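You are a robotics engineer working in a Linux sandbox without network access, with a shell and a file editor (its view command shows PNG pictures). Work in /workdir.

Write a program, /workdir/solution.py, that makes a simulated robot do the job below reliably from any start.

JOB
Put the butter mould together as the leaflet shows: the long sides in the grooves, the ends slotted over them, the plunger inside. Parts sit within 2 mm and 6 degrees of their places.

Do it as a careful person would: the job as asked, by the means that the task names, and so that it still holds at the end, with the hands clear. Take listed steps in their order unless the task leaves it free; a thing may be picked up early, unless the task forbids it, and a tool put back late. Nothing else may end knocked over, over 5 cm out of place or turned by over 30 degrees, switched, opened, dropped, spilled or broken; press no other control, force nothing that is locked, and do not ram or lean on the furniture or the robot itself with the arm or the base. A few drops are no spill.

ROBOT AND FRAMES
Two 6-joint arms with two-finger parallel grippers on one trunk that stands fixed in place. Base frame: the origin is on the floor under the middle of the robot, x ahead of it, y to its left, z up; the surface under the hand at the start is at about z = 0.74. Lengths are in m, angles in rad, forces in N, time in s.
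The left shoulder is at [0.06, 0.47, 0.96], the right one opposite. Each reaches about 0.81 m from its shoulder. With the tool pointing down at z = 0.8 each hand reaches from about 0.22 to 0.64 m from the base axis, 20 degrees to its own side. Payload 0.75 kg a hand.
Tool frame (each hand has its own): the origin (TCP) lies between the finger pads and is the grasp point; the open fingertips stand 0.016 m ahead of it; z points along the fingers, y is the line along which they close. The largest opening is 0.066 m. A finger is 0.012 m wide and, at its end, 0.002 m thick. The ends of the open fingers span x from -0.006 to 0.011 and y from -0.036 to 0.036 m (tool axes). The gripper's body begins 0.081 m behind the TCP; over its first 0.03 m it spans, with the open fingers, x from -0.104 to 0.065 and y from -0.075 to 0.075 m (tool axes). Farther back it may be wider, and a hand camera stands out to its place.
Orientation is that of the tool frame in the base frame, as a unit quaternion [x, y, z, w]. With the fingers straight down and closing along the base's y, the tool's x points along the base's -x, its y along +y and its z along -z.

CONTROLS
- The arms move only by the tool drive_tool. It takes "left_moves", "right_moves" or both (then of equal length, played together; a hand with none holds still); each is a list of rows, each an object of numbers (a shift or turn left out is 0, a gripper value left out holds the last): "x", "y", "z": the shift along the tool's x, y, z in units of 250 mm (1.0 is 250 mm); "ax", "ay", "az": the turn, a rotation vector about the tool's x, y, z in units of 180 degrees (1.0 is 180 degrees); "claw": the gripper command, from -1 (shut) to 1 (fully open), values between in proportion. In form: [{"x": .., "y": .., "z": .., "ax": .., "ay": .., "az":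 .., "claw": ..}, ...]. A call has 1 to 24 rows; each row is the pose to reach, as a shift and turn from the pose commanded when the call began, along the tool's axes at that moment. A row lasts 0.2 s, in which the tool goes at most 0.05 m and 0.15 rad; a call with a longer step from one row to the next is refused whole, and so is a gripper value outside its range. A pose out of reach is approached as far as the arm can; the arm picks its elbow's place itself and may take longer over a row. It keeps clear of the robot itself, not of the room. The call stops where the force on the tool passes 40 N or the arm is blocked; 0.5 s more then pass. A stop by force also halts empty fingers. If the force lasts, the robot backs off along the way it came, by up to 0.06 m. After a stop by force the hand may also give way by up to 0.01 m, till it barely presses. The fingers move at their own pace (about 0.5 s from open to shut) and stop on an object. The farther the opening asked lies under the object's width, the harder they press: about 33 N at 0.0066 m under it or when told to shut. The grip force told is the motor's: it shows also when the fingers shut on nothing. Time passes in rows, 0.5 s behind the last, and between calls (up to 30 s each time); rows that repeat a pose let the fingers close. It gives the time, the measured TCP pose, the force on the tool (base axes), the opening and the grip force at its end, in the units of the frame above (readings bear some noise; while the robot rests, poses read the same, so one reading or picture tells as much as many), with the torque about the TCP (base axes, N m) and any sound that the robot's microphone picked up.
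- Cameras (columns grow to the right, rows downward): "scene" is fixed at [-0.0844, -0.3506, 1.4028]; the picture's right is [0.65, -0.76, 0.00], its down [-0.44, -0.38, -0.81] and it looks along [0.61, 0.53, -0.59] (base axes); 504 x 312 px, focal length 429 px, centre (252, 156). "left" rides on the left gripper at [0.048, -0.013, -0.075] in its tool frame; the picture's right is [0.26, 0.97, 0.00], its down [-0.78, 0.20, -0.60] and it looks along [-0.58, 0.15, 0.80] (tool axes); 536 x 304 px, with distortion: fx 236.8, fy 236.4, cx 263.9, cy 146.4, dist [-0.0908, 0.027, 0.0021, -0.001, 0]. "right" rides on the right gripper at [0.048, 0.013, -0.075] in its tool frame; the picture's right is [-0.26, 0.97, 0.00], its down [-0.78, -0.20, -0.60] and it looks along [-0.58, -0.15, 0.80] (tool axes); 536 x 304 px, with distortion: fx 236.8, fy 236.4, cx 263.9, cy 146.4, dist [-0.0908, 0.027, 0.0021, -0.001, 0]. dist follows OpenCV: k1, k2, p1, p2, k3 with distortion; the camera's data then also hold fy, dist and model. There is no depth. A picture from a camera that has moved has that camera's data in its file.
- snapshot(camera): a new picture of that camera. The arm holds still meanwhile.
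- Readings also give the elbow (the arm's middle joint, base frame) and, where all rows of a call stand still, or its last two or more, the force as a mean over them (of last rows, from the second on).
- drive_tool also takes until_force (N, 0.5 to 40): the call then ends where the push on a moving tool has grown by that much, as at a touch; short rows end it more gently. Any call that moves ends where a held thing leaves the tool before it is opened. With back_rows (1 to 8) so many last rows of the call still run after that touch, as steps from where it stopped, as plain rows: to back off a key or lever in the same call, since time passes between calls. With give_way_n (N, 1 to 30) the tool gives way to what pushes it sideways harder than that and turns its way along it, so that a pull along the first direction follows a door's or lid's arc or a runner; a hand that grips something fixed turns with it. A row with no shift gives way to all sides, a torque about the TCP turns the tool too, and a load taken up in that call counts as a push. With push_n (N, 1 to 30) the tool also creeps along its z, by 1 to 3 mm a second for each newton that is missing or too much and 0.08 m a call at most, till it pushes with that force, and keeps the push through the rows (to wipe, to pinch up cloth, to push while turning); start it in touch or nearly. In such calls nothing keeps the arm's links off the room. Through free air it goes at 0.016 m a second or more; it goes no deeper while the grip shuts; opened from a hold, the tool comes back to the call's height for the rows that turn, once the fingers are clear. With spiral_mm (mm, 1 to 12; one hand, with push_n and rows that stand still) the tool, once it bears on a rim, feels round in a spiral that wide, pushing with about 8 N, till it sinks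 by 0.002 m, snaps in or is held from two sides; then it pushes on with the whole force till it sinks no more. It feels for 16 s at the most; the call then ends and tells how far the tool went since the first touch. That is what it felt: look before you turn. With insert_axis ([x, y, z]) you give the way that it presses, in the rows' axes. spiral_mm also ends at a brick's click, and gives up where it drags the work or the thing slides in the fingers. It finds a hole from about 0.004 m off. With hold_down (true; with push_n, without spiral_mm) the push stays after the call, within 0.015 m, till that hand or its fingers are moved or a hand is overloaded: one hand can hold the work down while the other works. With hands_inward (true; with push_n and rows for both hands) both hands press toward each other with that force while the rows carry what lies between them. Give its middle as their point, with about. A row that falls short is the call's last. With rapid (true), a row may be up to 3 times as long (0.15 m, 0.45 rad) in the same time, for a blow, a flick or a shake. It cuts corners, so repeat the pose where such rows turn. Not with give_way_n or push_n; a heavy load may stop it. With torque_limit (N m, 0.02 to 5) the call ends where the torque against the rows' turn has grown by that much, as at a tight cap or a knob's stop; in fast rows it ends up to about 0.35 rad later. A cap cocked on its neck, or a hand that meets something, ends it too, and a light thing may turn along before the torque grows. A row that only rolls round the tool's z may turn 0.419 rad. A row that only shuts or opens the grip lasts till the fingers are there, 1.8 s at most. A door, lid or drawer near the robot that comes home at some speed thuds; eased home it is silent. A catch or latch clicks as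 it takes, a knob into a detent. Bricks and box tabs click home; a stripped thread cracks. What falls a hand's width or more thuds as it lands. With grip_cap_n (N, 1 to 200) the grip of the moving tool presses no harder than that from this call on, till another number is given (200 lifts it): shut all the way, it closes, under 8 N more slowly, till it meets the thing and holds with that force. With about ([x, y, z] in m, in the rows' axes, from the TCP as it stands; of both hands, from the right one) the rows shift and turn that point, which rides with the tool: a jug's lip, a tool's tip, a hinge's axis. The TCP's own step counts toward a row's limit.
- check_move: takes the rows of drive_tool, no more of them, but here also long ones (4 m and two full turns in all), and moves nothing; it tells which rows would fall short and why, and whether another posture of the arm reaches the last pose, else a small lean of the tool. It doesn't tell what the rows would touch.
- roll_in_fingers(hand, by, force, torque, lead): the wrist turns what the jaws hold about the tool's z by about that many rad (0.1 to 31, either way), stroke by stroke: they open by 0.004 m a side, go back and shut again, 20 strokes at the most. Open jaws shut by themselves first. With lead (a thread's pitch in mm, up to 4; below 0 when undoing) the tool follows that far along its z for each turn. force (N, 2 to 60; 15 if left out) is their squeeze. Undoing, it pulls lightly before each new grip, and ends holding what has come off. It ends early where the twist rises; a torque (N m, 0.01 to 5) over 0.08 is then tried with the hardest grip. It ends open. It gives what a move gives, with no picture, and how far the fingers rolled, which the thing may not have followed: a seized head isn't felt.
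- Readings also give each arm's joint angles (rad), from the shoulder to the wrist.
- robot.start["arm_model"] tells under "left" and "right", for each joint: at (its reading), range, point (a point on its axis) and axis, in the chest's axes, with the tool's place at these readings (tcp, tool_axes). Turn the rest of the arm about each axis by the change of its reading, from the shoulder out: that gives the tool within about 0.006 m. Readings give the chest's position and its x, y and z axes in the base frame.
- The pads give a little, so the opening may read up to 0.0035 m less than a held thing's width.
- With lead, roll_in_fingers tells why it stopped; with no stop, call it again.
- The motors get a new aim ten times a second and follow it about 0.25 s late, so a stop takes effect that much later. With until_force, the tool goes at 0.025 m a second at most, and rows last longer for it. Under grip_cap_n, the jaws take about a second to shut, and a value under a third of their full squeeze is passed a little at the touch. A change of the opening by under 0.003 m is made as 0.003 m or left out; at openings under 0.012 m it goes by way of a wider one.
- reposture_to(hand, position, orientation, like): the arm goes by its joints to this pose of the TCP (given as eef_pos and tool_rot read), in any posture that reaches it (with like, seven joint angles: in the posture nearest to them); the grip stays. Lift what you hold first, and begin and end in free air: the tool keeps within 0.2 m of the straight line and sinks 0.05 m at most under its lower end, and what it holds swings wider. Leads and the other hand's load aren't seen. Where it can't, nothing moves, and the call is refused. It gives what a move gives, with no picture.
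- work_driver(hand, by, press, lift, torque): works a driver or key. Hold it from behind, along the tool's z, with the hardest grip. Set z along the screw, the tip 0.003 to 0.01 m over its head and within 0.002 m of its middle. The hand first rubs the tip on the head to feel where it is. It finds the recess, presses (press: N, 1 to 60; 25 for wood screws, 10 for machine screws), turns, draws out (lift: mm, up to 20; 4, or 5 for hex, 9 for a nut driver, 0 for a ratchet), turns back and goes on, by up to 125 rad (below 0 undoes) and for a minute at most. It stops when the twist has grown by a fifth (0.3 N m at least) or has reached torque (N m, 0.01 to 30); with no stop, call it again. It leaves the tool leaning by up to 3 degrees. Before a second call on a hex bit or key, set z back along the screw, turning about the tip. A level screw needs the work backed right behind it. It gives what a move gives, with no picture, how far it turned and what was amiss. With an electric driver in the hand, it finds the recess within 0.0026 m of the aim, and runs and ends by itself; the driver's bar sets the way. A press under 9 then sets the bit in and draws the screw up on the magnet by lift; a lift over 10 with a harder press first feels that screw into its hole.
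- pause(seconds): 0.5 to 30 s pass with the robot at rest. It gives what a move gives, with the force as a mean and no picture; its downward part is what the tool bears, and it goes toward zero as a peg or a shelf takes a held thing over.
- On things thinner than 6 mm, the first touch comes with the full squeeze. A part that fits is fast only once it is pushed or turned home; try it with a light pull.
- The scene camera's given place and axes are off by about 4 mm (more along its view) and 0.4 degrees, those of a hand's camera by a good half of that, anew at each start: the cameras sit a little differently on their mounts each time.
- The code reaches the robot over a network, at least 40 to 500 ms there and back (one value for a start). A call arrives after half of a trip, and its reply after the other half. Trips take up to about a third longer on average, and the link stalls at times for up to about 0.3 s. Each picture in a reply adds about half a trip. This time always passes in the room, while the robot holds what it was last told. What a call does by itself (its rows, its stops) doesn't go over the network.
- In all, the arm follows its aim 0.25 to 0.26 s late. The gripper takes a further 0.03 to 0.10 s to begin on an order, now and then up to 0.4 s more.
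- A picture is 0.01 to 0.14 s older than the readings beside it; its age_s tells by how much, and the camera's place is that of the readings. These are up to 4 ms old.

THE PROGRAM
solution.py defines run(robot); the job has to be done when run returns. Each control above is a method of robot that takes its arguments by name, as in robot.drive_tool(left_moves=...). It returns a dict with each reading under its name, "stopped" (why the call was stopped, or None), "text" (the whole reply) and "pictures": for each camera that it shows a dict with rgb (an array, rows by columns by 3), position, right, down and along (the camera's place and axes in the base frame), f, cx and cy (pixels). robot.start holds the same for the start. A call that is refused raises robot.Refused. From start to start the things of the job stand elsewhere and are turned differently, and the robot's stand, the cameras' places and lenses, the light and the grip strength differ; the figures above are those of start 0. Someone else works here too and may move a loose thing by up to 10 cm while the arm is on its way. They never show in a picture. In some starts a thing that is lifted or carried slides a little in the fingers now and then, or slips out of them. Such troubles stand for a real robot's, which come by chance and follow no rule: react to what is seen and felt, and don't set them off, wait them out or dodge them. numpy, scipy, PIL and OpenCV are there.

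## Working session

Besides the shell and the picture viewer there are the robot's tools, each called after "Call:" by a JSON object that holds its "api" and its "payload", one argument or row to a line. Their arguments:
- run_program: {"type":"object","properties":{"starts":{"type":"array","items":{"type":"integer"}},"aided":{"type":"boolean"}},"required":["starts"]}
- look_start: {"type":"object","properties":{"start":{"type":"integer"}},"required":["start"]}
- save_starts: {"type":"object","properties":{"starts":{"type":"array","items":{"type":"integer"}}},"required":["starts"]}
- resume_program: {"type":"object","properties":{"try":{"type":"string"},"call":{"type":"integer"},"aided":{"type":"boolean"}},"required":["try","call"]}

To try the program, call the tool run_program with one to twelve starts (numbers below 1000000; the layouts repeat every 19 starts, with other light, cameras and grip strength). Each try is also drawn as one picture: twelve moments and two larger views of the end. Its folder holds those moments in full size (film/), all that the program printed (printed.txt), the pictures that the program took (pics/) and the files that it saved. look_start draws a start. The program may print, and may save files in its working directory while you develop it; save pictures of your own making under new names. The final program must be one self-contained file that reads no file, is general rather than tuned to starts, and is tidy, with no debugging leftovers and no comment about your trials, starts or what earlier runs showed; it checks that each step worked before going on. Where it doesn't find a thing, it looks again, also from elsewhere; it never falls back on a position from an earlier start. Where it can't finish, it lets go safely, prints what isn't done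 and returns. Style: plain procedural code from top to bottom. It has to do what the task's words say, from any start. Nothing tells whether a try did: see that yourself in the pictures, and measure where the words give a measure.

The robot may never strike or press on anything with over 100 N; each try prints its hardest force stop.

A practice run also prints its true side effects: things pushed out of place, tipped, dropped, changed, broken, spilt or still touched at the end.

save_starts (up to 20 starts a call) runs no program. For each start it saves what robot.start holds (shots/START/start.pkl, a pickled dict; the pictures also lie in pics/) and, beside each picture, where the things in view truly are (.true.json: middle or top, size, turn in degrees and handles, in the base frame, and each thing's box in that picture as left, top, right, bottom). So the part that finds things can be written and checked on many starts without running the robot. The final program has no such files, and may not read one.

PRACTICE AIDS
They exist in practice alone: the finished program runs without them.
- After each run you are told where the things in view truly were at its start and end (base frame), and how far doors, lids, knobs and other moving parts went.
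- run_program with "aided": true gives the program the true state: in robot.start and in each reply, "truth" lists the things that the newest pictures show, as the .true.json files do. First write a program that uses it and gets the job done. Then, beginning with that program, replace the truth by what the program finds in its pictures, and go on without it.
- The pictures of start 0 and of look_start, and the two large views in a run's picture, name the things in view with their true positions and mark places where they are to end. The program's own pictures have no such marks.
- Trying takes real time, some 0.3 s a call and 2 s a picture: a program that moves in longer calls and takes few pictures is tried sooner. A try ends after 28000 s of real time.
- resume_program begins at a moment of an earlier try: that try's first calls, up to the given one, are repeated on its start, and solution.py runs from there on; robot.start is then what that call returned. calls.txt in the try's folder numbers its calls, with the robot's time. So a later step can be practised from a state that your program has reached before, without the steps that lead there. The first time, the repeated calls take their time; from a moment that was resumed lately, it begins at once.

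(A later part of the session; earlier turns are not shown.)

```bash
cd /workdir; cat src/p4.py
```

```text
# ---------------------------------------------------------------- choosing a grip

GRIPS = {"long": shift(20 * MM, 0, LONG_HEIGHT - 18 * MM), "end": shift(z=END_HEIGHT - 18 * MM),
         "plunger": shift(z=71 * MM)}
# What the fingers span when they take a part from its top, and from its side.
WIDTHS = {"long": (THICK, LONG_HEIGHT), "end": (THICK, END_HEIGHT), "plunger": (KNOB, STEM)}
# Where the base or a draining block is held to draw it: middle, width and gripping height of the strip between a
# groove and the outer side, or of the long side that stands in that groove.
HANDLES = {"base": (53.1 * MM, 28.8 * MM, 33 * MM), "block": (41.8 * MM, 16.5 * MM, 29 * MM),
           "long": (GROOVE_Y, THICK, 57 * MM)}


def list_grips(kind):
    """The ways to take a part, the best first, as (cost, the tool's pose in the part's frame). The tool leans
    where the arm's reach calls for it. Grips from the side are for a part that has fallen."""
    if kind == "plunger":
        spins = [turn("z", angle * DEG) for angle in range(0, 360, 15)]
        tops = [(0.16 * (abs(spin[0, 0]) > 0.01), spin @ GRIPS[kind]) for spin in spins]
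        sides = [spin @ shift(0, -3 * MM, 36 * MM) @ turn("x", -np.pi / 2) @ ACROSS for spin in spins]
    else:
        spins, (usual, _, height) = (np.eye(4), HALF_TURN), GRIPS[kind][:3, 3]
        tops = [(0.7 * (x != usual) + abs(x - usual), spin @ shift(x, 0, height))
                for spin, x in product(spins, MM * np.array([0, 20, -20, 38, -38]))]
        sides = [spin @ shift(x, 2 * MM, WIDTHS[kind][1] / 2) @ turn("x", -np.pi / 2)
                 for spin, x in product(spins, MM * np.array([17, -17, 43, -43]))]
    grips = []
    for lean in np.arange(0, 37, 3) * DEG:
        tool = POINT_DOWN @ turn("y", -lean)
        grips += [(cost + lean, top @ tool) for cost, top in tops]
        grips += [(2 + lean + 10 * norm(tips[:2, 3]), tips @ spin @ tool @ shift(z=-FINGERTIP))
                  for tips, spin in product(sides, (np.eye(4), HALF_TURN))]
    return sorted(grips, key=lambda item: item[0])


ALL_GRIPS = {kind: list_grips(kind) for kind in GRIPS}


def from_side(grip):
    return grip[2, 2] > -0.68


def width_at(kind, grip):
    return WIDTHS[kind][int(from_side(grip))]


def opening_for(kind, grip):
    return min(width_at(kind, grip) + 23 * MM, WIDEST)


def toward_shoulder(arm, tool):
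    """The cosine of the angle, seen from above, between the tool's x axis and the way to the shoulder."""
    way = (SHOULDER[arm["hand"]] - tool[:3, 3])[:2]
    return tool[:2, 0] @ way / norm(way)


def plan_part_grip(arm, kind, pose, bodies=()):
    """The best (cost, grip) with which the arm gets at the part without touching the bodies; or (inf, None)."""
    for cost, grip in ALL_GRIPS[kind]:
        tool = pose @ grip
        steep, turned = -tool[2, 2], toward_shoulder(arm, tool)
        if (steep > np.cos(50 * DEG) and turned >= 0 and reaches(arm, tool, 30 * MM) and strain(arm, tool) < 1
                and not collides(hand_points(tool, opening_for(kind, grip)), bodies)):
            return cost, grip
    return np.inf, None


def plan_grip(arm, pose, grip, most=36 * DEG):
    """The tool's pose at a grip on an upright thing, leaning as little as the arm's reach allows; or None."""
    for lean in np.arange(0, most + DEG, 3 * DEG):
        tool = inv(pose) @ facing(arm, pose) @ grip @ POINT_DOWN @ turn("y", -lean)
        if reaches(arm, pose @ tool, 30 * MM):
            return tool
    return None


def best_hand(cell, name):
    """The arm that gets at the part best, and its grip, which is None if there is no way. A part that comes up
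    on its side has to change hands, and is wanted in the left."""
    kind, pose, bodies = cell["things"][name]["kind"], pose_of(cell, name), bodies_around(cell, name)
    left, right = (plan_part_grip(arm, kind, pose, bodies) for arm in cell["arms"].values())
    if right[1] is None:
        return cell["arms"]["left"] if left[1] is not None else nearest_arm(cell, pose[:3, 3]), left[1]
    if right[0] + (-0.2 if from_side(right[1]) else 0.28) < left[0]:
        return cell["arms"]["right"], right[1]
    return cell["arms"]["left"], left[1]


def grip_on(cell, arm, name):
    """The tool's pose in the frame of the part that it holds."""
    return inv(true_mount(arm) @ cell["things"][name]["pose"])


# ---------------------------------------------------------------- handling the things

def close_in(cell, arm, name, grip, opening, sideways=1.5 * MM):
    """Brings the open hand to the grip on a thing, measuring the thing again on the way."""
    planned = pose_of(cell, name)
    travel(arm, planned @ grip @ shift(z=-65 * MM), opening)
    for attempt in range(12):
        if not sight(cell, arm, take_view(cell, arm), name) or apart(pose_of(cell, name), planned)[0] > 12 * MM:
            raise RuntimeError(f"the {name} has moved")
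        target = pose_of(cell, name) @ grip
        off = to_vector(inv(target) @ true_tool(arm)) / (1 + 0.1 * attempt)
        if norm(off[:3]) < 2 * MM and abs(off[1]) < sideways and norm(off[3:]) < 1.2 * DEG:
            return
        settle(arm, target, -60 * MM * target[:3, 2], 0.5)
    raise RuntimeError(f"the hand didn't get to its place at the {name}")


def shut_on(arm, name, width):
    set_fingers(arm, 0)
    if abs(arm["opening"] - width) > 4.5 * MM:
        raise RuntimeError(f"the fingers missed the {name}")


def let_go(arm, opening):
    relax(arm)
    set_fingers(arm, opening)
    move(arm, true_tool(arm, "goal") @ shift(z=-55 * MM), step=10 * MM)


def holds(arm):
    return arm["opening"] > 5 * MM


def view_with(cell, arm, name):
    """A view from the hand that should be holding the part."""
    if not holds(arm):
        raise RuntimeError(f"the {name} isn't in the fingers")
    return take_view(cell, arm)


def check_hold(cell, arm, view, name, fresh=False):
    """Measures the part in the fingers if the grip is fresh or the part has slid. Tells whether it was seen."""
    spread = spread_of([0.3 * MM] * 3, 0.3 * DEG, 0.2 * DEG, 0.3 * DEG)
    if fresh:
        spread += spread_of([MM] * 3, 0, DEG, 0) + spread_of(0, 0, 0, 0.7 * DEG, 0, 4 * DEG) * (name == "plunger")
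    for others in ([(0, 0)], [(-8, 0), (8, 0), (0, -6), (0, 6)]):
        slides = [shift(x * MM, 0, z * MM) @ turn("y", pitch * DEG) for x, pitch in others for z in range(-4, 21, 4)]
        fit = measure_part(cell, arm, view, name, spread, slides, grip_on(cell, arm, name))
        if fit["even"] > 0.6:
            if fresh or fit["slid"]:
                cell["things"][name]["pose"] = fit["pose"]
            return True
    return False


def grasp(cell, arm, name, grip, pose):
    """Shuts the fingers on the part at that pose. They centre it, and square up a board."""
    off = to_vector(inv(true_tool(arm)) @ pose @ grip)
    off[[1] if name == "plunger" else [1, 3, 5]] = 0
    shut_on(arm, name, width_at(cell["things"][name]["kind"], grip))
    put_on(cell, name, arm["hand"], true_tool(arm) @ from_vector(off) @ inv(grip))
    cell["things"][name].update(tries=0, pinches=0)


def lift(cell, arm, name):
    """Lifts the part that has just been grasped, and measures how it sits in the fingers."""
    move(arm, shift(z=40 * MM) @ true_tool(arm, "goal"), step=8 * MM)
    seen, grip = check_hold(cell, arm, view_with(cell, arm, name), name, fresh=True), grip_on(cell, arm, name)
    if seen and name != "plunger" and not from_side(grip):
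        centre_fingers(arm, carry(cell["things"][name]["pose"], grip[:3, 3] * [1, 0, 1]))


def pick_up(cell, arm, name, grip):
    """Takes the part with the tool at this pose in its frame. At a part on its side the fingertips feel their
    way down to what it lies on."""
    thing = cell["things"][name]
    target = (thing["pose"] if thing["on"] else np.eye(4)) @ grip
    if from_side(grip):
        close_in(cell, arm, thing["on"] or name, target @ shift(z=-7 * MM), opening_for(thing["kind"], grip), 0.8 * MM)
        move(arm, true_tool(arm, "goal") @ shift(z=17 * MM), step=2 * MM)
        relax(arm)
    else:
        close_in(cell, arm, thing["on"] or name, target, opening_for(thing["kind"], grip))
    grasp(cell, arm, name, grip, pose_of(cell, name))
    lift(cell, arm, name)


def drag(cell, arm, name, fits, farthest, widest_turn):
    """Takes hold of the base or a draining block and draws it, as little as will do, to where fits(pose)."""
    pose, kind = pose_of(cell, name), cell["things"][name]["kind"]
    side = np.sign(pose[:2, 1] @ (SHOULDER[arm["hand"]] - pose[:3, 3])[:2])
    if kind == "base" and any(side * cell["things"][part]["pose"][1, 3] > 0.02 for part in things_on(cell, name)):
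        kind = "long"
    middle, width, height = HANDLES[kind]
    handle = shift(y=middle * side)
    grips = (plan_grip(arm, pose @ handle, shift(along, 0, height), most)
             for along, most in ((0, 0), (20 * MM, 0), (30 * MM, 36 * DEG)))
    grip = next((handle @ grip for grip in grips if grip is not None), None)
    x, y, _ = SHOULDER[arm["hand"]] - pose[:3, 3]
    room = min(clearance(cell, name, pose) - 2 * MM, 25 * MM)
    moves = product(np.arange(0, farthest + MM, 10 * MM), np.arange(-60, 61, 20) * DEG,
                    np.arange(-widest_turn, widest_turn + DEG, 5 * DEG))
    for far, way, twist in sorted(moves, key=lambda move: move[0] + 0.002 * abs(move[1]) + 0.1 * abs(move[2])):
        step = far * np.array([np.cos(np.arctan2(y, x) + way), np.sin(np.arctan2(y, x) + way)])
        path = [shift(*step * share) @ pose @ turn("z", twist * share) for share in (0.25, 0.5, 0.75, 1)]
        if grip is not None and fits(path[-1]) and min(clearance(cell, name, spot) for spot in path) > room:
            break
    else:
        raise RuntimeError(f"the {name} can't be brought within reach")
    opening = width + (23 * MM if kind == "long" else 7 * MM)
    close_in(cell, arm, name, grip, opening)
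    move(arm, true_tool(arm, "goal") @ shift(z=3 * MM), step=MM)
    shut_on(arm, name, width)
    held = inv(true_tool(arm)) @ pose_of(cell, name)
    move(arm, path[-1] @ inv(pose) @ true_tool(arm, "goal"), step=8 * MM)
    pose = true_tool(arm) @ held
    cell["things"][name]["pose"] = on_table(*pose[:2, 3], yaw_of(pose))
    loosen(cell, arm, name, 5 * MM, 2 * DEG)
    let_go(arm, opening)


def pull_clear(cell, arm, name):
    """Sets the shut fingertips on a fallen part that can't be gripped, and draws it toward open table."""
    shape, pose = shape_of(cell, name), pose_of(cell, name)
    middle = carry(pose, middle_of(shape))
    top = 1 - cast(np.array([[0, 0, 1.0]]), [(shape, inv(shift(*middle[:2], 1) @ POINT_DOWN) @ pose)])[0][0]
    crowd = np.vstack([carry(body, other["points"]) for other, body in bodies_around(cell, name)])

    def unease(step):
        far = norm(middle + step - SHOULDER[arm["hand"]])
        return (np.exp(-norm((crowd - middle - step)[:, :2], axis=1) / 0.04).mean() + 10 * max(far - 0.5, 0) ** 2
                + 10 * max(0.33 - middle[0] - step[0], 0) ** 2)

    step = min((turn("z", way * DEG)[:3, 0] * 60 * MM for way in range(0, 360, 20)), key=unease)
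    x, y, _ = SHOULDER[arm["hand"]] - middle
    spot = shift(*middle[:2], max(top, middle[2])) @ turn("z", np.arctan2(y, x))
    grip = plan_grip(arm, spot, np.eye(4), 45 * DEG)
    if grip is None:
        raise RuntimeError(f"the {name} is out of reach")
    tool = spot @ grip @ shift(z=-FINGERTIP)
    travel(arm, shift(z=25 * MM) @ tool, 0)
    move(arm, shift(z=-7 * MM) @ tool, shift(z=-10 * MM) @ shift(*step) @ tool, step=5 * MM)
    move(arm, shift(z=50 * MM) @ true_tool(arm, "goal"))
    forget(cell, name)


def free_spot(cell, arm, name, rest):
    """The roomiest spot where the arm can set its part down, resting like this, for the left hand to take."""
    grip, again = grip_on(cell, arm, name), GRIPS[cell["things"][name]["kind"]] @ POINT_DOWN
    spots = []
    for x, y, swing in product(np.arange(0.30, 0.47, 0.02), np.arange(-0.1, 0.7, 0.025), (0, 0.6, -0.6)):
        heading = np.arctan2(SHOULDER[arm["hand"]][1] - y, SHOULDER[arm["hand"]][0] - x)
        spot = on_table(x, y, heading + swing - yaw_of(rest @ grip))
        if reaches(arm, spot @ rest @ grip, 0.06) and reaches(cell["arms"]["left"], spot @ again, 0.1):
            effort = 0.01 * abs(swing) + 0.02 * norm((spot - true_tool(arm))[:2, 3]) + 0.3 * max(0.36 - x, 0)
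            spots.append((min(clearance(cell, name, spot @ rest), 0.07) - effort, spot @ rest))
    if not spots:
        raise RuntimeError(f"there is no spot to put the {name} on")
    return max(spots, key=lambda item: item[0])[1]


def put_down(cell, arm, name):
    """Stands the held part on the table, or lays it there if it is held from its side, and lets go of it."""
    kind, grip = cell["things"][name]["kind"], grip_on(cell, arm, name)
    rest = resting(SHAPES[kind], POINT_DOWN @ inv(grip)) if from_side(grip) else np.eye(4)
    spot = free_spot(cell, arm, name, rest)
    park(other_arm(cell, arm))
    travel(arm, shift(z=40 * MM) @ spot @ grip)
    check_hold(cell, arm, view_with(cell, arm, name), name)
    settle(arm, shift(z=5 * MM) @ spot @ grip_on(cell, arm, name))
    move(arm, shift(z=-10 * MM) @ true_tool(arm, "goal"), step=2 * MM)
    pose = pose_of(cell, name)
    put_on(cell, name, None, pose if from_side(grip) else on_table(*pose[:2, 3], yaw_of(pose)), from_side(grip))
    let_go(arm, min(width_at(kind, grip) + 30 * MM, WIDEST))


def free_hands(cell):
    for arm in cell["arms"].values():
        for name in things_on(cell, arm["hand"]):
            put_down(cell, arm, name)


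def plan_meeting(giver, taker, kind, held):
    """The part's pose and the taker's grip for a change of hands, with the two tools in a V between the arms."""
    busy = cKDTree(hand_points(held, width_at(kind, held)))
    plans = []
    for cost, grip in ALL_GRIPS[kind]:
        gap = busy.query(hand_points(grip, opening_for(kind, grip)))[0].min() if grip[2, 2] < -0.999 else 0
        for x, y, swing, tilt in product((0.34, 0.4), (-0.05, 0, 0.05), (-0.6, -0.3, 0, 0.3, 0.6), (-0.2, 0, 0.2)):
            if gap > 3 * MM:
                frame = turn("z", swing - np.sign(SHOULDER[giver["hand"]][1]) * np.pi / 2) @ turn("y", tilt)
                ways = np.array([held[:3, 2] - grip[:3, 2], -held[:3, 2] - grip[:3, 2]])
                pose = from_vector(np.r_[0, 0, 0, Rotation.align_vectors(frame[:3, [0, 2]].T, ways)[0].as_rotvec()])
                pose = shift(x, y, 0.9) @ pose @ shift(*-grip[:3, 3])
                worst = max(strain(giver, pose @ held), strain(taker, pose @ grip),
                            strain(taker, pose @ grip @ shift(z=-0.14)))
                plans.append((max(worst, 0.8) + 0.1 * (worst + cost) - 20 * min(gap, 12 * MM), worst, pose, grip))
    plans = [plan for plan in plans if plan[1] < 1]
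    return min(plans, key=lambda plan: plan[0])[2:] if plans else None


def hand_over(cell, giver, name):
    """Passes a part that is held from its side to the other hand, which takes it by its top."""
    taker, thing = other_arm(cell, giver), cell["things"][name]
    plan = plan_meeting(giver, taker, thing["kind"], grip_on(cell, giver, name))
    if plan is None:
        return put_down(cell, giver, name)
    pose, grip = plan
    opening, held = opening_for(thing["kind"], grip), thing["pose"]
    look_at(cell, taker, "base")
    park(taker)
    travel(giver, pose @ grip_on(cell, giver, name))
    put_on(cell, name, None, pose_of(cell, name), astray=True)
    try:
        travel(taker, thing["pose"] @ grip @ shift(z=-0.14), opening)
        if not sight(cell, taker, take_view(cell, taker), name):
            raise RuntimeError(f"the {name} wasn't seen in the other hand")
        close_in(cell, taker, name, grip, opening)
    finally:
        pose = thing["pose"]
        thing.update(on=giver["hand"], pose=held, astray=False)
    grasp(cell, taker, name, grip, pose)
    let_go(giver, WIDEST)
    move(giver, true_tool(giver, "goal") @ shift(z=-60 * MM))
    park(giver)
    lift(cell, taker, name)


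def find_on_block(cell, arm, view, name):
    """Notes how far a board has slid along its slot. One that leans in there counts as fallen."""
    thing = cell["things"][name]
    slides = [shift(x * MM) @ turn("x", roll * DEG) for x in range(-18, 19, 6) for roll in (0, -10, 10)]
    fit = measure_part(cell, arm, view, name, spread_of(MM, MM, 0.5 * MM, DEG, 0.3 * DEG, 0.5 * DEG), slides)
    pose = true_camera(arm) @ fit["pose"]
    if fit["even"] > 0.75 and pose[2, 2] < np.cos(5 * DEG):
        put_on(cell, name, None, pose, astray=True)
    elif fit["slid"]:
        thing["pose"] = thing["pose"] @ shift((inv(pose_of(cell, name)) @ pose)[0, 3])


def take(cell, name):
    """Picks the part up with the hand that gets at it best; if none does, draws it or its block to a better spot."""
    thing = cell["things"][name]
    thing["tries"] += 1
    if thing["tries"] % 4 == 0:
        forget(cell, name)
    kind, holder = thing["kind"], thing["on"] or name
    free_hands(cell)
    locate(cell, holder)
    arm = best_hand(cell, name)[0]
    view = look_at(cell, arm, holder)
    if thing["on"] == kind + " rack":
        find_on_block(cell, arm, view, name)
    if thing["astray"]:
        for other in things_on(cell, None):
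            if other != name and norm((pose_of(cell, other) - thing["pose"])[:2, 3]) < 0.17:
                sight(cell, arm, view, other)
    grip = plan_part_grip(arm, kind, pose_of(cell, name), bodies_around(cell, name))[1]
    say("GRIP", name, arm["hand"], None if grip is None else fmt(grip), "at", fmt(pose_of(cell, name)))
    if grip is not None:
        pick_up(cell, arm, name, grip)
    elif thing["on"] == kind + " rack":
        drag(cell, arm, holder, lambda spot: plan_part_grip(arm, kind, spot @ thing["pose"])[0] < 31 * DEG,
             40 * MM, 20 * DEG)
    elif best_hand(cell, name)[1] is None:
        pull_clear(cell, arm, name)


def sits_well(cell, name):
    """Whether the left hand holds the part at the usual spot, deep enough, and nearly straight down."""
    thing = cell["things"][name]
    if thing["on"] != "left":
        return False
    grip, usual = grip_on(cell, cell["arms"]["left"], name), GRIPS[thing["kind"]]
    return (grip[2, 2] < -np.cos(25 * DEG) and grip[2, 3] < usual[2, 3] + 15 * MM
            and abs(grip[0, 3] * np.sign(grip[0, 0]) - usual[0, 3]) < 12 * MM)


def fetch(cell, name):
    """Gets the part into the left hand, by way of the other hand and the table if the first grip won't do."""
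    for _ in range(10):
        arm = cell["arms"].get(cell["things"][name]["on"])
        if sits_well(cell, name):
            return
        if arm is None:
            take(cell, name)
        elif from_side(grip_on(cell, arm, name)):
            hand_over(cell, arm, name)
        else:
            put_down(cell, arm, name)
    raise RuntimeError(f"the {name} didn't come into the left hand")
```

```bash
cd /workdir; cat src/p5.py; cp -r src dev/src_045b
```

```text
# ---------------------------------------------------------------- putting the mould together

PLACES = {"long": [shift(0, side * GROOVE_Y, BASE_TOP - GROOVE_DEPTH) for side in (1, -1)],
          "end": [shift(side * NOTCH_X, 0, BASE_TOP) @ ACROSS for side in (1, -1)],
          "plunger": [shift(z=BASE_TOP)]}
# How far above its place a part meets what it goes into, and below which height it is caught in there.
MOUTHS = {"long": GROOVE_DEPTH, "end": 53 * MM, "plunger": 53 * MM}
CAUGHT = {"long": 5 * MM, "end": 48 * MM, "plunger": 45 * MM}
# Between which heights an end's notches and the long sides' notches run into each other.
ENGAGING = (22 * MM, 29.5 * MM)
# How far a part may be out of line before it is lowered: along it, across it, and turned.
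ALLOWED = {"long": np.array([0.6 * MM, 0.35 * MM, 0.25 * DEG]), "end": np.array([0.6 * MM, 0.5 * MM, 0.4 * DEG]),
           "plunger": np.array([0.4 * MM, 0.6 * MM, 0.4 * DEG])}
# Between which heights a part is measured again on its way down: an end just before its notches engage.
LOOK_AGAIN = {"long": (0, 0), "end": (29 * MM, 37 * MM), "plunger": (6 * MM, 13 * MM)}
APPROACH = [((60 * MM, 70 * MM, travel), (50 * MM, 20 * MM, settle)),
            ((130 * MM, 50 * MM, travel), (40 * MM, 22 * MM, settle))]
# The aim for one attempt after the other: along the part, outward from the shoulder, and across it. A long side
# that rests on its groove's far end tips and so shows it; one that doesn't tip is aimed farther out.
AROUND = MM * np.array([(0, 0), (0, 1), (0, -1), (1, 0), (-1, 0), (0, 2), (0, -2), (0, 0)])
AIMS = {"long": MM * np.array([(0.9, 0), (1.4, 0.4), (1.4, -0.4), (2.3, 0), (0.3, 0.5), (0.3, -0.5), (2.3, 0.6),
                               (2.3, -0.6)]),
        "end": 1.5 * AROUND, "plunger": 0.5 * AROUND}
# From which sides the mould is inspected, at first and on a second look; the first two views that show it count.
SWINGS = ((-85, 85, -45, 45), (-45, 45, -20, 20))
# How much farther ahead than they are an inspection sees the parts.
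INSPECTION_BIAS = 0.35 * MM


def base_in_reach(arm, pose, spare=0.0):
    """Whether the arm reaches all the places straight down, with the base at this pose."""
    away = pose[:3, 3] - SHOULDER[arm["hand"]]
    pose = shift(*spare * away[:2] / norm(away[:2])) @ pose
    return all(reaches(arm, facing(arm, pose @ place) @ GRIPS[kind] @ POINT_DOWN, MOUTHS[kind] + 45 * MM)
               for kind in PLACES for place in PLACES[kind])


def bring_base(cell):
    """Draws the base nearer, till the left hand can work all over it."""
    left = cell["arms"]["left"]
    free_hands(cell)
    drag(cell, left, "base", lambda pose: base_in_reach(left, pose, 20 * MM), 0.25, 0)
    look_at(cell, left, "base")


def misplacement(place, pose):
    """The shift and turn of a part from its place; both ways round are alike."""
    pose = inv(place) @ pose
    return to_vector(pose if pose[0, 0] > 0 else pose @ HALF_TURN)


def standing_out(kind, off):
    """How far above its place the higher end of a part stands."""
    return off[2] + abs(off[4]) * {"long": LONG_LENGTH, "end": END_LENGTH, "plunger": 0}[kind] / 2


def fitted(cell, kind):
    return [name for name in things_on(cell, "base") if cell["things"][name]["kind"] == kind]


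def place_of(cell, name):
    thing = cell["things"][name]
    return min(PLACES[thing["kind"]], key=lambda place: norm(place[:2, 3] - thing["pose"][:2, 3]))


def held_off_place(cell, name, place):
    return misplacement(pose_of(cell, "base") @ place, pose_of(cell, name))


def measure_work(cell, name, over_mould=True):
    """Measures the base and the part in the left hand in one picture. With the mould behind it, the plunger
    shows too poorly for that."""
    arm, base = cell["arms"]["left"], pose_of(cell, "base")
    view = view_with(cell, arm, name)
    found = sight(cell, arm, view, "base")
    if name != "plunger" or not over_mould:
        check_hold(cell, arm, view, name, fresh=name == "plunger")
    if not found or apart(pose_of(cell, "base"), base)[0] > 15 * MM:
        raise RuntimeError("the base has moved")


def mouth_of(cell, name, place):
    """The place, moved to suit the parts already on the base, and turned the way the left hand gets at it."""
    def middle(kind):
        return np.mean([cell["things"][part]["pose"][:2, 3] for part in fitted(cell, kind)], axis=0)

    arm, kind = cell["arms"]["left"], cell["things"][name]["kind"]
    if kind != "long":
        place = shift(middle("long" if kind == "end" else "end")[0], middle("long")[1]) @ place
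    tool = pose_of(cell, "base") @ place @ grip_on(cell, arm, name)
    return place if toward_shoulder(arm, tool) >= 0 else place @ HALF_TURN


def tool_over(cell, name, mouth, height):
    """Where the left tool has to be for its part to stand so high over the mouth."""
    rise = shift(z=MOUTHS[cell["things"][name]["kind"]] + height)
    return pose_of(cell, "base") @ mouth @ rise @ grip_on(cell, cell["arms"]["left"], name)


def line_up(cell, name, mouth):
    """Brings the held part to rest just over its mouth, again and again till it is well in line."""
    kind = cell["things"][name]["kind"]

    def in_line(slack):
        off = held_off_place(cell, name, mouth)
        return (abs(off[[0, 1, 5]]) < slack * ALLOWED[kind]).all() and norm(off[3:5]) < slack * DEG

    for count in range(12):
        settle(cell["arms"]["left"], tool_over(cell, name, mouth, 2.5 * MM))
        if count == 0 or in_line(1.4 + 0.17 * count):
            measure_work(cell, name)
            say("HOVER", count, held_off_place(cell, name, mouth) / np.repeat([MM, DEG], 3))
            if in_line(1 + 0.12 * count):
                return


def pace(kind, height):
    """For a part at this height: how far it is lowered in one step, and how far it may trail or drift aside before
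    it counts as held up. Bearing down on the engaging notches would push the long sides over."""
    if kind == "end" and ENGAGING[0] < height < ENGAGING[1]:
        return 2 * MM, 3 * MM, 2.5 * MM
    return 4 * MM, 7 * MM if height < CAUGHT[kind] else 3.5 * MM, 5 * MM


def lower_in(cell, name, mouth):
    """Lowers the held part in short steps, steering it, till it is held up."""
    arm, kind = cell["arms"]["left"], cell["things"][name]["kind"]
    off, steered = held_off_place(cell, name, mouth), np.zeros(2)
    aim = off[2]
    while aim > -3 * MM:
        sink, most_lag, most_drift = pace(kind, off[2])
        if off[2] - aim > most_lag or norm(off[:2]) > most_drift:
            break
        if LOOK_AGAIN[kind][0] < off[2] < LOOK_AGAIN[kind][1]:
            measure_work(cell, name)
            off, lag = held_off_place(cell, name, mouth), off[2] - aim
            aim, sink = off[2] - lag, 1.3 * MM if abs(off[:2]).max() > 1.2 * MM else sink
            say("LOOK", off / np.repeat([MM, DEG], 3))
        steer = np.clip(steered - 0.5 * off[:2] * (abs(off[:2]) > 0.6 * MM), -2 * MM, 2 * MM) - steered
        step = (pose_of(cell, "base") @ mouth)[:3, :3] @ np.r_[steer, -sink]
        move(arm, shift(*step) @ true_tool(arm, "goal"), step=2.5 * MM)
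        off, aim, steered = held_off_place(cell, name, mouth), aim - sink, steered + steer
        say("DOWN %.1f" % (aim / MM), off / np.repeat([MM, DEG], 3), steered / MM)
    loosen(cell, arm, "base", 2 * MM, 0.5 * DEG)
    relax(arm)
    measure_work(cell, name)
    say("END", held_off_place(cell, name, mouth) / np.repeat([MM, DEG], 3))


def may_let_go(kind, off):
    """Whether the part is in. An end that is well in line slides home by itself once its notches engage."""
    if kind == "end" and ENGAGING[0] < off[2] < ENGAGING[1]:
        return abs(off[:2]).max() < 1.8 * MM
    return standing_out(kind, off) < {"long": 3, "end": 25, "plunger": 4}[kind] * MM and norm(off[:2]) < 4 * MM


def fit_in(cell, name, place):
    """Puts the part that the left hand holds into its place. If it is held up, the next attempt is aimed a little
    aside; for a long side that has tipped into its groove, toward the end that went in."""
    arm, kind, mouth = cell["arms"]["left"], cell["things"][name]["kind"], mouth_of(cell, name, place)
    aims = [shift(*aim) for aim in AIMS[kind] * -np.sign(grip_on(cell, arm, name)[0, 0])]
    park(cell["arms"]["right"])
    for attempt in range(len(aims)):
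        if attempt == 0 or name == "plunger":
            for back, height, go in APPROACH[name == "plunger"]:
                tool = tool_over(cell, name, mouth, height)
                go(arm, shift(*back * tool[:2, 0]) @ tool)
                measure_work(cell, name, back < 0.1)
        if not sits_well(cell, name) or not reaches(arm, tool_over(cell, name, mouth, 25 * MM)):
            put_down(cell, arm, name)
            raise RuntimeError(f"the {name} can't be put in with this grip")
        line_up(cell, name, mouth @ aims[0])
        lower_in(cell, name, mouth @ aims[0])
        off, pitch = held_off_place(cell, name, place), held_off_place(cell, name, mouth)[4]
        say("SEAT", name, "%.1f" % (standing_out(kind, off) / MM))
        if may_let_go(kind, off):
            put_on(cell, name, "base", pose_of(cell, "base") @ place @ shift(*off[:2]))
            if off[2] > 4 * MM:
                say("NOTE let slide", off / np.repeat([MM, DEG], 3))
                set_fingers(arm, THICK + 4 * MM)
            let_go(arm, WIDTHS[kind][0] + 20 * MM)
            return
        eased = tool_over(cell, name, mouth, off[2] - MOUTHS[kind] + 4 * MM)
        move(arm, eased, tool_over(cell, name, mouth, 20 * MM), step=4 * MM)
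        measure_work(cell, name)
        if kind == "long" and abs(pitch) > 1.2 * DEG:
            mouth = mouth @ shift(np.sign(pitch) * MM)
        else:
            aims.pop(0)
    raise RuntimeError(f"the {name} didn't go in")


def view_mould(cell, swings, distance):
    """Two views of the mould, each with the base's pose in it, fitted by the base's own edges alone."""
    arm, sights = cell["arms"]["left"], []
    spread = spread_of(MM, MM, 0.1 * MM, 0.05 * DEG, 0.05 * DEG, DEG)
    for swing in swings:
        view = view_from_above(cell, arm, pose_of(cell, "base")[:3, 3] + [0, 0, 0.04], distance, swing * DEG)
        if sight(cell, arm, view, "base"):
            base = inv(true_camera(arm)) @ pose_of(cell, "base")
            parts = parts_seen(cell, base)
            sights.append((view, fit_edges(view, base_shape([]), base, spread, parts, (4, 4, 3, 2.5))["pose"]))
        if len(sights) == 2:
            return sights
    return lose(cell, "base")


def parts_seen(cell, base, without=None):
    """The parts on the base as (shape, pose in the camera's frame)."""
    parts = [cell["things"][name] for name in things_on(cell, "base") if name != without]
    return [(SHAPES[part["kind"]], base @ part["pose"]) for part in parts]


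def fit_fitted(cell, sights, name, pose):
    """Fits a part near this pose on the base to the views in turn, the plunger by its knob. Gives how well it
    agrees with them, and its pose."""
    kind, scores = cell["things"][name]["kind"], []
    spread = spread_of(1.5 * MM, 1.5 * MM, 3 * MM, np.array([1, 2, 1]) * (0.1 if kind == "plunger" else 1) * DEG)
    for view, base in sights * 2:
        shape = knob_outline(view, base @ pose) if kind == "plunger" else SHAPES[kind]
        others = [(base_shape([]), base)] + parts_seen(cell, base, name)
        fit = fit_edges(view, shape, base @ pose, spread, others, (5, 4, 3, 2.5))
        pose, spread = inv(base) @ fit["pose"], fit["spread"] + spread_of([0.5 * MM] * 3, [0.05 * DEG] * 3)
        scores.append(fit["even"])
    return np.mean(scores[len(sights):]), pose


def gauge(cell, sights, name):
    """Notes how the part sits in its place or, if it is lost, in an empty one. Tells whether it was seen there.
    A board that stands out, and that pressing won't bring home, counts as fallen."""
    thing = cell["things"][name]
    kind, middle = thing["kind"], shift(*middle_of(SHAPES[thing["kind"]]))
    places = [place_of(cell, name)] if thing["on"] else [place for its, place in empty_places(cell) if its == kind]
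    for rise, place in product(np.arange(0, MOUTHS[kind], 6 * MM), places):
        score, pose = fit_fitted(cell, sights, name, place @ shift(z=rise))
        off = misplacement(place @ middle, pose @ middle)
        say("VIEW", name, "rise %.0f" % (rise / MM), "%.2f" % score, off / np.repeat([MM, DEG], 3))
        if score > 0.7 and norm(off[:2]) < 6 * MM:
            high = standing_out(kind, off) > 2.4 * MM
            say("INSPECT", name, off / np.repeat([MM, DEG], 3), "top %.1f" % (standing_out(kind, off) / MM), truth_on_base(cell, name, place))
            if high and (kind == "long" or (kind == "end" and (thing["pinches"] > 1 or off[2] > ENGAGING[0]))):
                say("NOTE high board", name)
                put_on(cell, name, None, pose_of(cell, "base") @ pose, astray=True)
            else:
                pose = shift(z=max(2 * MM - off[2], 0)) @ pose if high else place @ shift(*off[:2])
                put_on(cell, name, "base", pose_of(cell, "base") @ pose)
            return True
    return False


def inspect(cell):
    """Measures the parts on the base. Looks again at one that doesn't show, before it counts as lost."""
    names = things_on(cell, "base")
    for swings in SWINGS:
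        if names:
            sights = view_mould(cell, swings, 0.21)
            names = [name for name in names if not gauge(cell, sights, name)]
    for name in names:
        say("NOTE unseen", name)
        forget(cell, name)


def off_place(cell, name):
    pose = inv(pose_of(cell, "base")) @ shift(x=-INSPECTION_BIAS) @ pose_of(cell, name)
    return misplacement(place_of(cell, name), pose)[:3]


def needs_pinch(cell, name):
    """Whether an end stands out, or an end or the plunger is too far aside. The grooves centre the long sides."""
    thing, off = cell["things"][name], off_place(cell, name)
    aside = norm(off[:2]) > ((0.95 if name == "plunger" else 1.3) + 0.1 * thing["pinches"]) * MM
    return {"long": False, "end": off[2] > MM or (aside and abs(off[1]) > 0.6 * MM), "plunger": aside}[thing["kind"]]


def true_up(cell, name):
    """Pinches an end or the plunger's knob right at its place, which draws it there, and presses it down."""
    arm, thing, off = cell["arms"]["left"], cell["things"][name], off_place(cell, name)
    place, opening = place_of(cell, name), WIDTHS[thing["kind"]][0] + 14 * MM
    if name == "plunger":
        spot, top = place @ turn("z", np.arctan2(off[0], -off[1])), GRIPS[name]
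    else:
        spot, top = place, shift(z=END_HEIGHT + off[2] + 4 * MM)
    grip = plan_grip(arm, pose_of(cell, "base") @ spot, top)
    if grip is None:
        raise RuntimeError(f"the {name} is out of reach")
    say("NOTE true up", name, off / MM)
    thing["pinches"] += 1
    close_in(cell, arm, "base", spot @ grip, opening, 0.3 * MM)
    set_fingers(arm, 0)
    if off[2] > MM:
        move(arm, shift(z=-off[2] - 4 * MM) @ true_tool(arm, "goal"), step=1.5 * MM)
    thing["pose"] = place
    let_go(arm, opening)


def empty_places(cell):
    """The places still to be filled, in the leaflet's order."""
    return [(kind, place) for kind in PLACES for place in PLACES[kind]
            if not any(place_of(cell, name) is place for name in fitted(cell, kind))]


def next_part(cell, kind):
    """Of the loose parts of this kind, the one to take first: one in a hand, one that is off its block and can be
    gripped, the nearer one on the block, and last a fallen one that is hemmed in."""
    def rank(name):
        holder = cell["things"][name]["on"]
        if holder in cell["arms"]:
            return -1
        locate(cell, holder or name)
        if holder == kind + " rack":
            return min(norm(pose_of(cell, name)[:3, 3] - point) for point in SHOULDER.values())
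        return 0 if best_hand(cell, name)[1] is not None else 2

    return min((name for name, thing in cell["things"].items() if thing["kind"] == kind and thing["on"] != "base"),
               key=rank)


def find_lost(cell):
    """Looks for the lost parts: in the mould's empty places, twice since one may hide another, then elsewhere.
    The hand stays high, as one may stand on top of the mould."""
    free_hands(cell)
    sights = view_mould(cell, SWINGS[0], 0.27)
    for name in lost_parts(cell) * min(len(lost_parts(cell)), 2):
        if name in lost_parts(cell):
            gauge(cell, sights, name)
    for name in lost_parts(cell):
        locate(cell, name)


def in_the_way(cell):
    """What has to come off the base before the work can go on: fallen parts, parts that belong after a missing
    one, and a plunger that hasn't gone down."""
    order, gaps = list(PLACES), empty_places(cell)
    too_soon = [name for kind in order[order.index(gaps[0][0]) + 1:] for name in fitted(cell, kind)] if gaps else []
    stuck = [name for name in fitted(cell, "plunger") if off_place(cell, name)[2] > MM]
    return fallen_on_base(cell) + too_soon + stuck


def next_step(cell):
    """Mends what the inspection has found amiss, or else puts the next part in. Tells whether there was need."""
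    gaps, parts, clutter = empty_places(cell), things_on(cell, "base"), in_the_way(cell)
    askew = [name for kind in PLACES for name in fitted(cell, kind) if needs_pinch(cell, name)]
    if clutter:
        say("NOTE take off", clutter)
        fetch(cell, max(clutter, key=lambda name: heights(shape_of(cell, name), pose_of(cell, name)).max()))
        free_hands(cell)
    elif not gaps and not askew:
        return False
    elif not base_in_reach(cell["arms"]["left"], pose_of(cell, "base"), 0 if parts else 4 * MM):
        bring_base(cell)
    elif askew and not things_on(cell, "left"):
        true_up(cell, askew[0])
    else:
        kind, place = gaps[0]
        name = next_part(cell, kind)
        fetch(cell, name)
        fit_in(cell, name, place)
    return True


def assemble(cell):
    """Takes one step after the other, each followed by an inspection, till all the parts sit well."""
    locate(cell, "base")
    look_at(cell, cell["arms"]["left"], "base")
    for _ in range(30):
        if lost_parts(cell):
            find_lost(cell)
        if not things_on(cell, "left") and not fallen_on_base(cell):
            inspect(cell)
        if not lost_parts(cell) and not next_step(cell):
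            return
    raise RuntimeError("the parts don't sit well yet")


def recover(cell):
    """Notes what the hands have lost, frees the empty ones, and lifts both clear."""
    reply = cell["robot"].pause(seconds=1)
    for arm in cell["arms"].values():
        take_readings(arm, reply)
        for name in things_on(cell, arm["hand"]):
            if not holds(arm):
                forget(cell, name)
    for arm in sorted(cell["arms"].values(), key=lambda arm: len(things_on(cell, arm["hand"]))):
        if things_on(cell, arm["hand"]):
            relax(arm)
        elif true_tool(arm)[2, 3] < TRAVEL_Z + 30 * MM:
            let_go(arm, min(arm["opening"] + 8 * MM, WIDEST))
        move(arm, raised(true_tool(arm), TRAVEL_Z))
        renew_aim(arm)


def start_afresh(cell):
    """Empties the hands and drops what is believed about fallen parts."""
    free_hands(cell)
    for name in things_on(cell, None):
        if cell["things"][name]["astray"]:
            forget(cell, name)


def persist(cell, step, attempts):
    """Does the step; after any trouble, recovers and tries again, afresh if the trouble is the same as before.
    Tells whether it got through."""
    troubles = []
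    for _ in range(attempts):
        try:
            if troubles:
                recover(cell)
            if len(troubles) > 1 and troubles[-1] == troubles[-2]:
                start_afresh(cell)
            step(cell)
            return True
        except Exception as trouble:
            print("Trouble:", trouble)
            say("TROUBLE", trouble)
            troubles.append(str(trouble))
    return False


def first_look(cell):
    names = ["base", "long rack", "end rack", "plunger"]
    survey(cell, names)
    for name in names:
        locate(cell, name)


def withdraw(cell):
    free_hands(cell)
    for arm in cell["arms"].values():
        park(arm)


def run(robot):
    cell = {"robot": robot, "things": make_things(), "arms": {hand: make_arm(robot, hand) for hand in SHOULDER}}
    persist(cell, first_look, 2)
    done = persist(cell, assemble, 16)
    persist(cell, withdraw, 3)
    if done:
        print("The mould is together.")
    elif empty_places(cell):
        print("Not done. Still to be put in:", ", ".join(kind for kind, _ in empty_places(cell)))
    else:
        print("Not done: the parts are in, but may be more than 2 mm from their places.")
```

```bash
cd /workdir; ls -la runs/045*/log.pkl runs/044*/log.pkl 2>/dev/null; ls dev; cat dev/dbg.py; cat dev/drops2.py; nproc; free -g
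```

```text
-rw-r--r-- 1 agent agent  18932713 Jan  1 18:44 runs/044_start203/log.pkl
-rw-r--r-- 1 agent agent  92402500 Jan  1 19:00 runs/045_start300/log.pkl
-rw-r--r-- 1 agent agent  63017410 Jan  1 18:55 runs/045_start301/log.pkl
-rw-r--r-- 1 agent agent 110041916 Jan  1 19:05 runs/045_start302/log.pkl
-rw-r--r-- 1 agent agent  82650724 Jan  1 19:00 runs/045_start303/log.pkl
-rw-r--r-- 1 agent agent 184761753 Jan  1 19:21 runs/045_start304/log.pkl
-rw-r--r-- 1 agent agent  79298917 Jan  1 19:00 runs/045_start305/log.pkl
-rw-r--r-- 1 agent agent 170883274 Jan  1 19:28 runs/045_start306/log.pkl
-rw-r--r-- 1 agent agent 181973957 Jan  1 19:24 runs/045_start307/log.pkl
an1.pkl
an1.py
an2.py
an3.py
build.sh
cal0.py
cal1.py
col.py
dbg.py
drops.py
drops2.py
e1.py
e2.py
e3.py
e4.py
e5.py
e6.py
e7.py
e8.py
e9.py
ed.py
edit_044.py
final_040.py
fing.pkl
fing.py
fing2.py
g.pkl
geo.py
insp.pkl
knob.py
knob2.py
longs.pkl
ov.py
ov0.png
ov1.png
ov2.png
ov3.png
ovm.py
ovm2.py
p2x.py
probe_lib.py
r.py
r2.py
rec.sh
sheet.py
src_019
src_020
src_022
src_028
src_030
src_031
src_035
src_038
src_039
src_040
src_045b
sum.py
t1.py
t_bias.py
t_bias2.py
t_bias3.py
t_bias4.py
t_bias5.py
t_bundle.py
t_col.py
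t_col2.py
t_down.py
t_fin.py
t_fin2.py
t_fit.py
t_hold.py
t_insp.py
t_insp0.py
t_insp2.py
t_junk.py
t_lag.py
t_long.py
t_ls.py
t_mount.py
t_ncc.py
t_plan.py
t_plg.py
t_q.py
t_rel.py
t_rel2.py
t_rel3.py
t_rel4.py
t_rel5.py
t_scene.py
t_scene2.py
t_slide.py
t_swing.py
t_track.py
t_truth.py
t_zoom.py
v0.py
z.py
z1.png
z2.png


# ======== development hooks
import pickle, time, traceback, os
np.set_printoptions(linewidth=200, suppress=True, precision=2)
DBG = {"n": 0, "calls": 0, "log": [], "fits": [], "cell": None, "t0": time.process_time()}
def fmt(pose):
    v = to_vector(pose); return "[%.1f %.1f %.1f | %.2f %.2f %.2f]" % (*v[:3] / MM, *v[3:] / DEG)
_out = open("dbg.txt", "w")
def say(*a): print("c%d p%d" % (DBG["calls"], DBG["n"]), *a, flush=True, file=_out)
class Spy:
    def __init__(s, r): s.r = r; s.start = r.start; s.Refused = r.Refused
    def __getattr__(s, k):
        def f(**a):
            DBG["calls"] += 1
            hand = DBG.get("drop"); key = f"{hand}_moves"
            if k == "drive_tool" and key in a and len(a[key]) > 5 and abs(a[key][-1].get("x", 0)) + abs(a[key][-1].get("y", 0)) > 0.3:
                rows = a[key]; n = int(RNG.integers(1, len(rows) - 1)); DBG["drop"] = None; DBG["calls"] += 1
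                s.r.drive_tool(**{key: rows[:n - 1] + [dict(r, claw=1.0) for r in rows[n - 1:n + 2]]})
                o = s.r.drive_tool(**{key: [{"claw": -1.0}] * 3}); o["stopped"] = "INJECTED at row %d of %d" % (n, len(rows))
            else: o = getattr(s.r, k)(**a)
            DBG["reply"] = o
            if k == "snapshot":
                DBG["n"] += 1; DBG["truth"] = o.get("truth")
            elif o.get("stopped"): say("STOP", o["stopped"], o["left_eef_pos"], o["right_eef_pos"])
            return o
        return f
_make_view = make_view
def make_view(picture):
    v = _make_view(picture)
    DBG["log"].append({"n": DBG["n"], "call": DBG["calls"], "picture": picture, "fits": [], "truth": DBG.get("truth")}); DBG["view"] = v
    return v
_hide = hide_fingers
def hide_fingers(view, tool, opening, *a):
    DBG["log"][-1].setdefault("fingers", (tool, opening)); _hide(view, tool, opening, *a)
_fit_edges = fit_edges
def fit_edges(view, shape, guess, spread, others, *a, **k):
    f = _fit_edges(view, shape, guess, spread, others, *a, **k)
    small = lambda s: {k: (v.astype(np.float32) if k != "stuff" else v) for k, v in s.items()}
    DBG["log"][-1]["fits"].append(dict(shape=small(shape), guess=guess, spread=spread, a=a, k=k, fit=f,
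                                       others=[({"boxes": s["boxes"], "stuff": s["stuff"]}, p) for s, p in others]))
    return f
_sight = sight
def sight(cell, arm, view, name):
    before = cell["things"][name]["pose"]; n = len(DBG["log"][-1]["fits"])
    ok = _sight(cell, arm, view, name); F = DBG["log"][-1]["fits"][n:]; f = max((x["fit"] for x in F), key=lambda f: f.get("merit", 0))
    DBG["log"][-1]["fits"][n:] = [x for x in F if x["fit"] is f]
    say("sight", arm["hand"], name, "ok" if ok else "FAILED", "fits", len(F), "m%.2f s%.0f z%.1f" % (f["match"], f["support"], f.get("surprise", 0)),
        "moved", fmt(inv(before) @ cell["things"][name]["pose"]))
    return ok
_measure_part = measure_part
def measure_part(cell, arm, view, name, *a):
    g = inv(true_camera(arm)) @ pose_of(cell, name); n = len(DBG["log"][-1]["fits"]); f = _measure_part(cell, arm, view, name, *a)
    F = DBG["log"][-1]["fits"]; stay = F[n]["fit"]; F[n:] = [x for x in F[n:] if x["fit"]["pose"] is f["pose"]][:1]
    say("part", name, "SLID(%.2f/%.0f)" % (stay["even"], stay["support"]) if f["slid"] else "ok", "e%.2f s%.0f" % (f["even"], f["support"]), "moved", fmt(inv(g) @ f["pose"]), truth_error(cell, name))
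    return f
NAMES = {"long": "long mould side", "end": "short mould end", "plunger": "butter mould plunger", "base": "butter mould base"}
def truth_error(cell, name):
    kind = cell["things"][name]["kind"]; T = DBG.get("truth") or []
    if isinstance(T, dict): T = T.get("things", [])
    c = carry(pose_of(cell, name), np.array([0, 0, {"long": .03, "end": .0263, "plunger": .043, "base": .011}[kind]]))
    T = [t for t in T if t["name"] == NAMES[kind]]
    if not T: return ""
    t = min(T, key=lambda t: norm(t["centre"] - c)); return "true-est %s tilt %s" % (np.round((t["centre"] - c) / MM), t.get("tilt"))
def truth_on_base(cell, name, place):
    kind = cell["things"][name]["kind"]; T = DBG.get("truth") or []
    if isinstance(T, dict): T = T.get("things", [])
    tb = [t for t in T if t["name"] == NAMES["base"]]; tp = [t for t in T if t["name"] == NAMES[kind]]
    if not tb or not tp: return ""
    B = shift(*tb[0]["centre"]) @ turn("z", tb[0]["yaw"] * DEG) @ shift(z=-.011)
    if cell["things"]["base"]["pose"][:3, 0] @ B[:3, 0] < 0: B = B @ HALF_TURN
    F = inv(B @ place @ shift(z={"long": .03, "end": .0263, "plunger": .043}[kind]))
    t = min(tp, key=lambda t: norm(carry(F, np.array(t["centre"]))))
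    return "TRUE %s tilt %s" % (np.round(carry(F, np.array(t["centre"])) / MM, 1), t.get("tilt"))
def truth_list(kind):
    T = DBG.get("truth") or []
    if isinstance(T, dict): T = T.get("things", [])
    return ["%s yaw %s tilt %s" % (np.round(np.array(t["centre"]) * 1000), t.get("yaw"), t.get("tilt")) for t in T if t["name"] == NAMES[kind]]
_search_astray = search_astray
def search_astray(cell, view, camera, name, hints):
    t = time.process_time(); pose = _search_astray(cell, view, camera, name, hints); E = DBG["log"][-1]; th = cell["things"][name]; ok = pose is not None
    E["astray"] = dict(name=name, camera=camera, things=copy.deepcopy(cell["things"]), others=bodies_around(cell, name, camera), hints=hints)
    E["fits"] = [x for x in E["fits"] if ok and np.allclose(camera @ x["fit"]["pose"], pose)][:1]
    th["pose"] = pose
    say("SEARCH", name, "hint" * len(hints), ok and "e%.2f s%.0f %s" % (E["fits"][0]["fit"]["even"], E["fits"][0]["fit"]["support"], fmt(pose)), ok and truth_error(cell, name), "" if ok else truth_list(th["kind"]), "%.0fs" % (time.process_time() - t))
    th["pose"] = None
    return pose
_make_arm = make_arm
def make_arm(robot, hand):
    DBG[hand] = _make_arm(robot, hand); return DBG[hand]
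_run = run
def run(robot):
    global RNG
    RNG = np.random.default_rng([int(abs(v) * 1e4) for v in robot.start["left_eef_pos"]] + [globals().get("SEED", 0)])
    try: (resume_at(*RESUME) if "RESUME" in globals() else _run)(Spy(robot))
    finally:
        for h in ("left", "right"):
            if h in DBG: e = DBG[h]["errors"]; say(h, "offsets", e[OFFSET] / DEG, "mount", e[MOUNT] / np.repeat([MM, DEG], 3))
        print("cpu %.0f s, pictures %d" % (time.process_time() - DBG["t0"], DBG["n"]))
        pickle.dump(DBG["log"], open("log.pkl", "wb"))
# checkpoints: runs/X/state.pkl = list of (calls, label, args, cell)
import copy
DBG["states"] = []
def checkpoint(cell, label, *args):
    c = copy.deepcopy({k: ({h: {a: b for a, b in arm.items() if a != "robot"} for h, arm in v.items()} if k == "arms" else v) for k, v in cell.items() if k != "robot"})
    args = tuple(a["hand"] if isinstance(a, dict) else a for a in args)
    DBG["states"].append((DBG["calls"], label, args, c)); say("CHECKPOINT", label, *[a for a in args if isinstance(a, str)])
    pickle.dump(DBG["states"], open("state.pkl", "wb"))
def restore(robot, rundir, call):
    _, label, args, cell = [s for s in pickle.load(open("/workdir/runs/%s/state.pkl" % rundir, "rb")) if s[0] == call][0]
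    cell["robot"] = robot; DBG["calls"] = call
    for t in cell["things"].values():
        for k, v in dict(astray=False, last_seen=None, tries=0, pinches=0).items(): t.setdefault(k, v)
    for h, arm in cell["arms"].items(): arm["robot"] = robot; DBG[h] = arm; arm.setdefault("home", shift(*SHOULDER[h]) @ shift(0.27, 0, 0.04) @ HALF_TURN @ POINT_DOWN)
    return cell, args
def resume_at(rundir, call, label=None):
    "replaces run: continue from a checkpoint"
    def run(robot):
        cell, args = restore(robot, rundir, call)
        if label == "recover": recover(cell)
        if label == "fit": persist(cell, lambda c: fit_in(c, *args), 1)
        done = persist(cell, globals().get("STEP", assemble), globals().get("RETRIES", 6)); print("done", done)
        persist(cell, withdraw, 2)
    return run
def _mark(name):
    old = globals()[name]
    def new(cell, *a): checkpoint(cell, name, *a); return old(cell, *a)
    globals()[name] = new
for _n in ("fetch", "fit_in", "recover", "inspect", "hand_over", "take", "find_lost"):
    if _n in globals(): _mark(_n)


# practice: two of the five parts are let fall somewhere over the base, on the move
_fit_in_real, FELL = fit_in, {}
def fit_in(cell, name, place):
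    if not FELL:
        for n in RNG.choice(["long 1", "long 2", "end 1", "end 2", "plunger"], 2, replace=False, p=[.15, .15, .2, .2, .3]): FELL[str(n)] = False
    if FELL.get(name) is False:
        FELL[name] = True
        arm = cell["arms"]["left"]; park(cell["arms"]["right"])
        base = pose_of(cell, "base"); tool = tool_over(cell, name, mouth_of(cell, name, place), 0)
        tool = tool @ turn("z", RNG.uniform(-.5, .5)); tool[:3, 3] = carry(base, RNG.uniform(-1, 1, 3) * [.09, .07, 0]); tool[2, 3] = TRAVEL_Z
        while not reaches(arm, tool): tool[:2, 3] += .005 * np.array([-.8, .6])
        way = RNG.uniform(0, 6.3); v = .02 * np.array([np.cos(way), np.sin(way)])
        travel(arm, tool)
        claw = float(2 * (arm["opening"] + .008) / WIDEST - 1)
        rows = [dict(x=float(v[0] * i / .25), y=float(v[1] * i / .25), claw=claw) for i in (.3, 1, 1.5, 1.5)]
        cell["robot"].drive_tool(left_moves=rows)
        o = cell["robot"].drive_tool(left_moves=[{"claw": -1.0}] * 3); o["stopped"] = "INJECTED drop of " + name
        take_readings(arm, o)
    return _fit_in_real(cell, name, place)
_persist = persist
def persist(cell, step, attempts): return _persist(cell, step, min(attempts, 10))
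2
               total        used        free      shared  buff/cache   available
Mem:               3           0           3           0           0           3
Swap:              0           0           0
```

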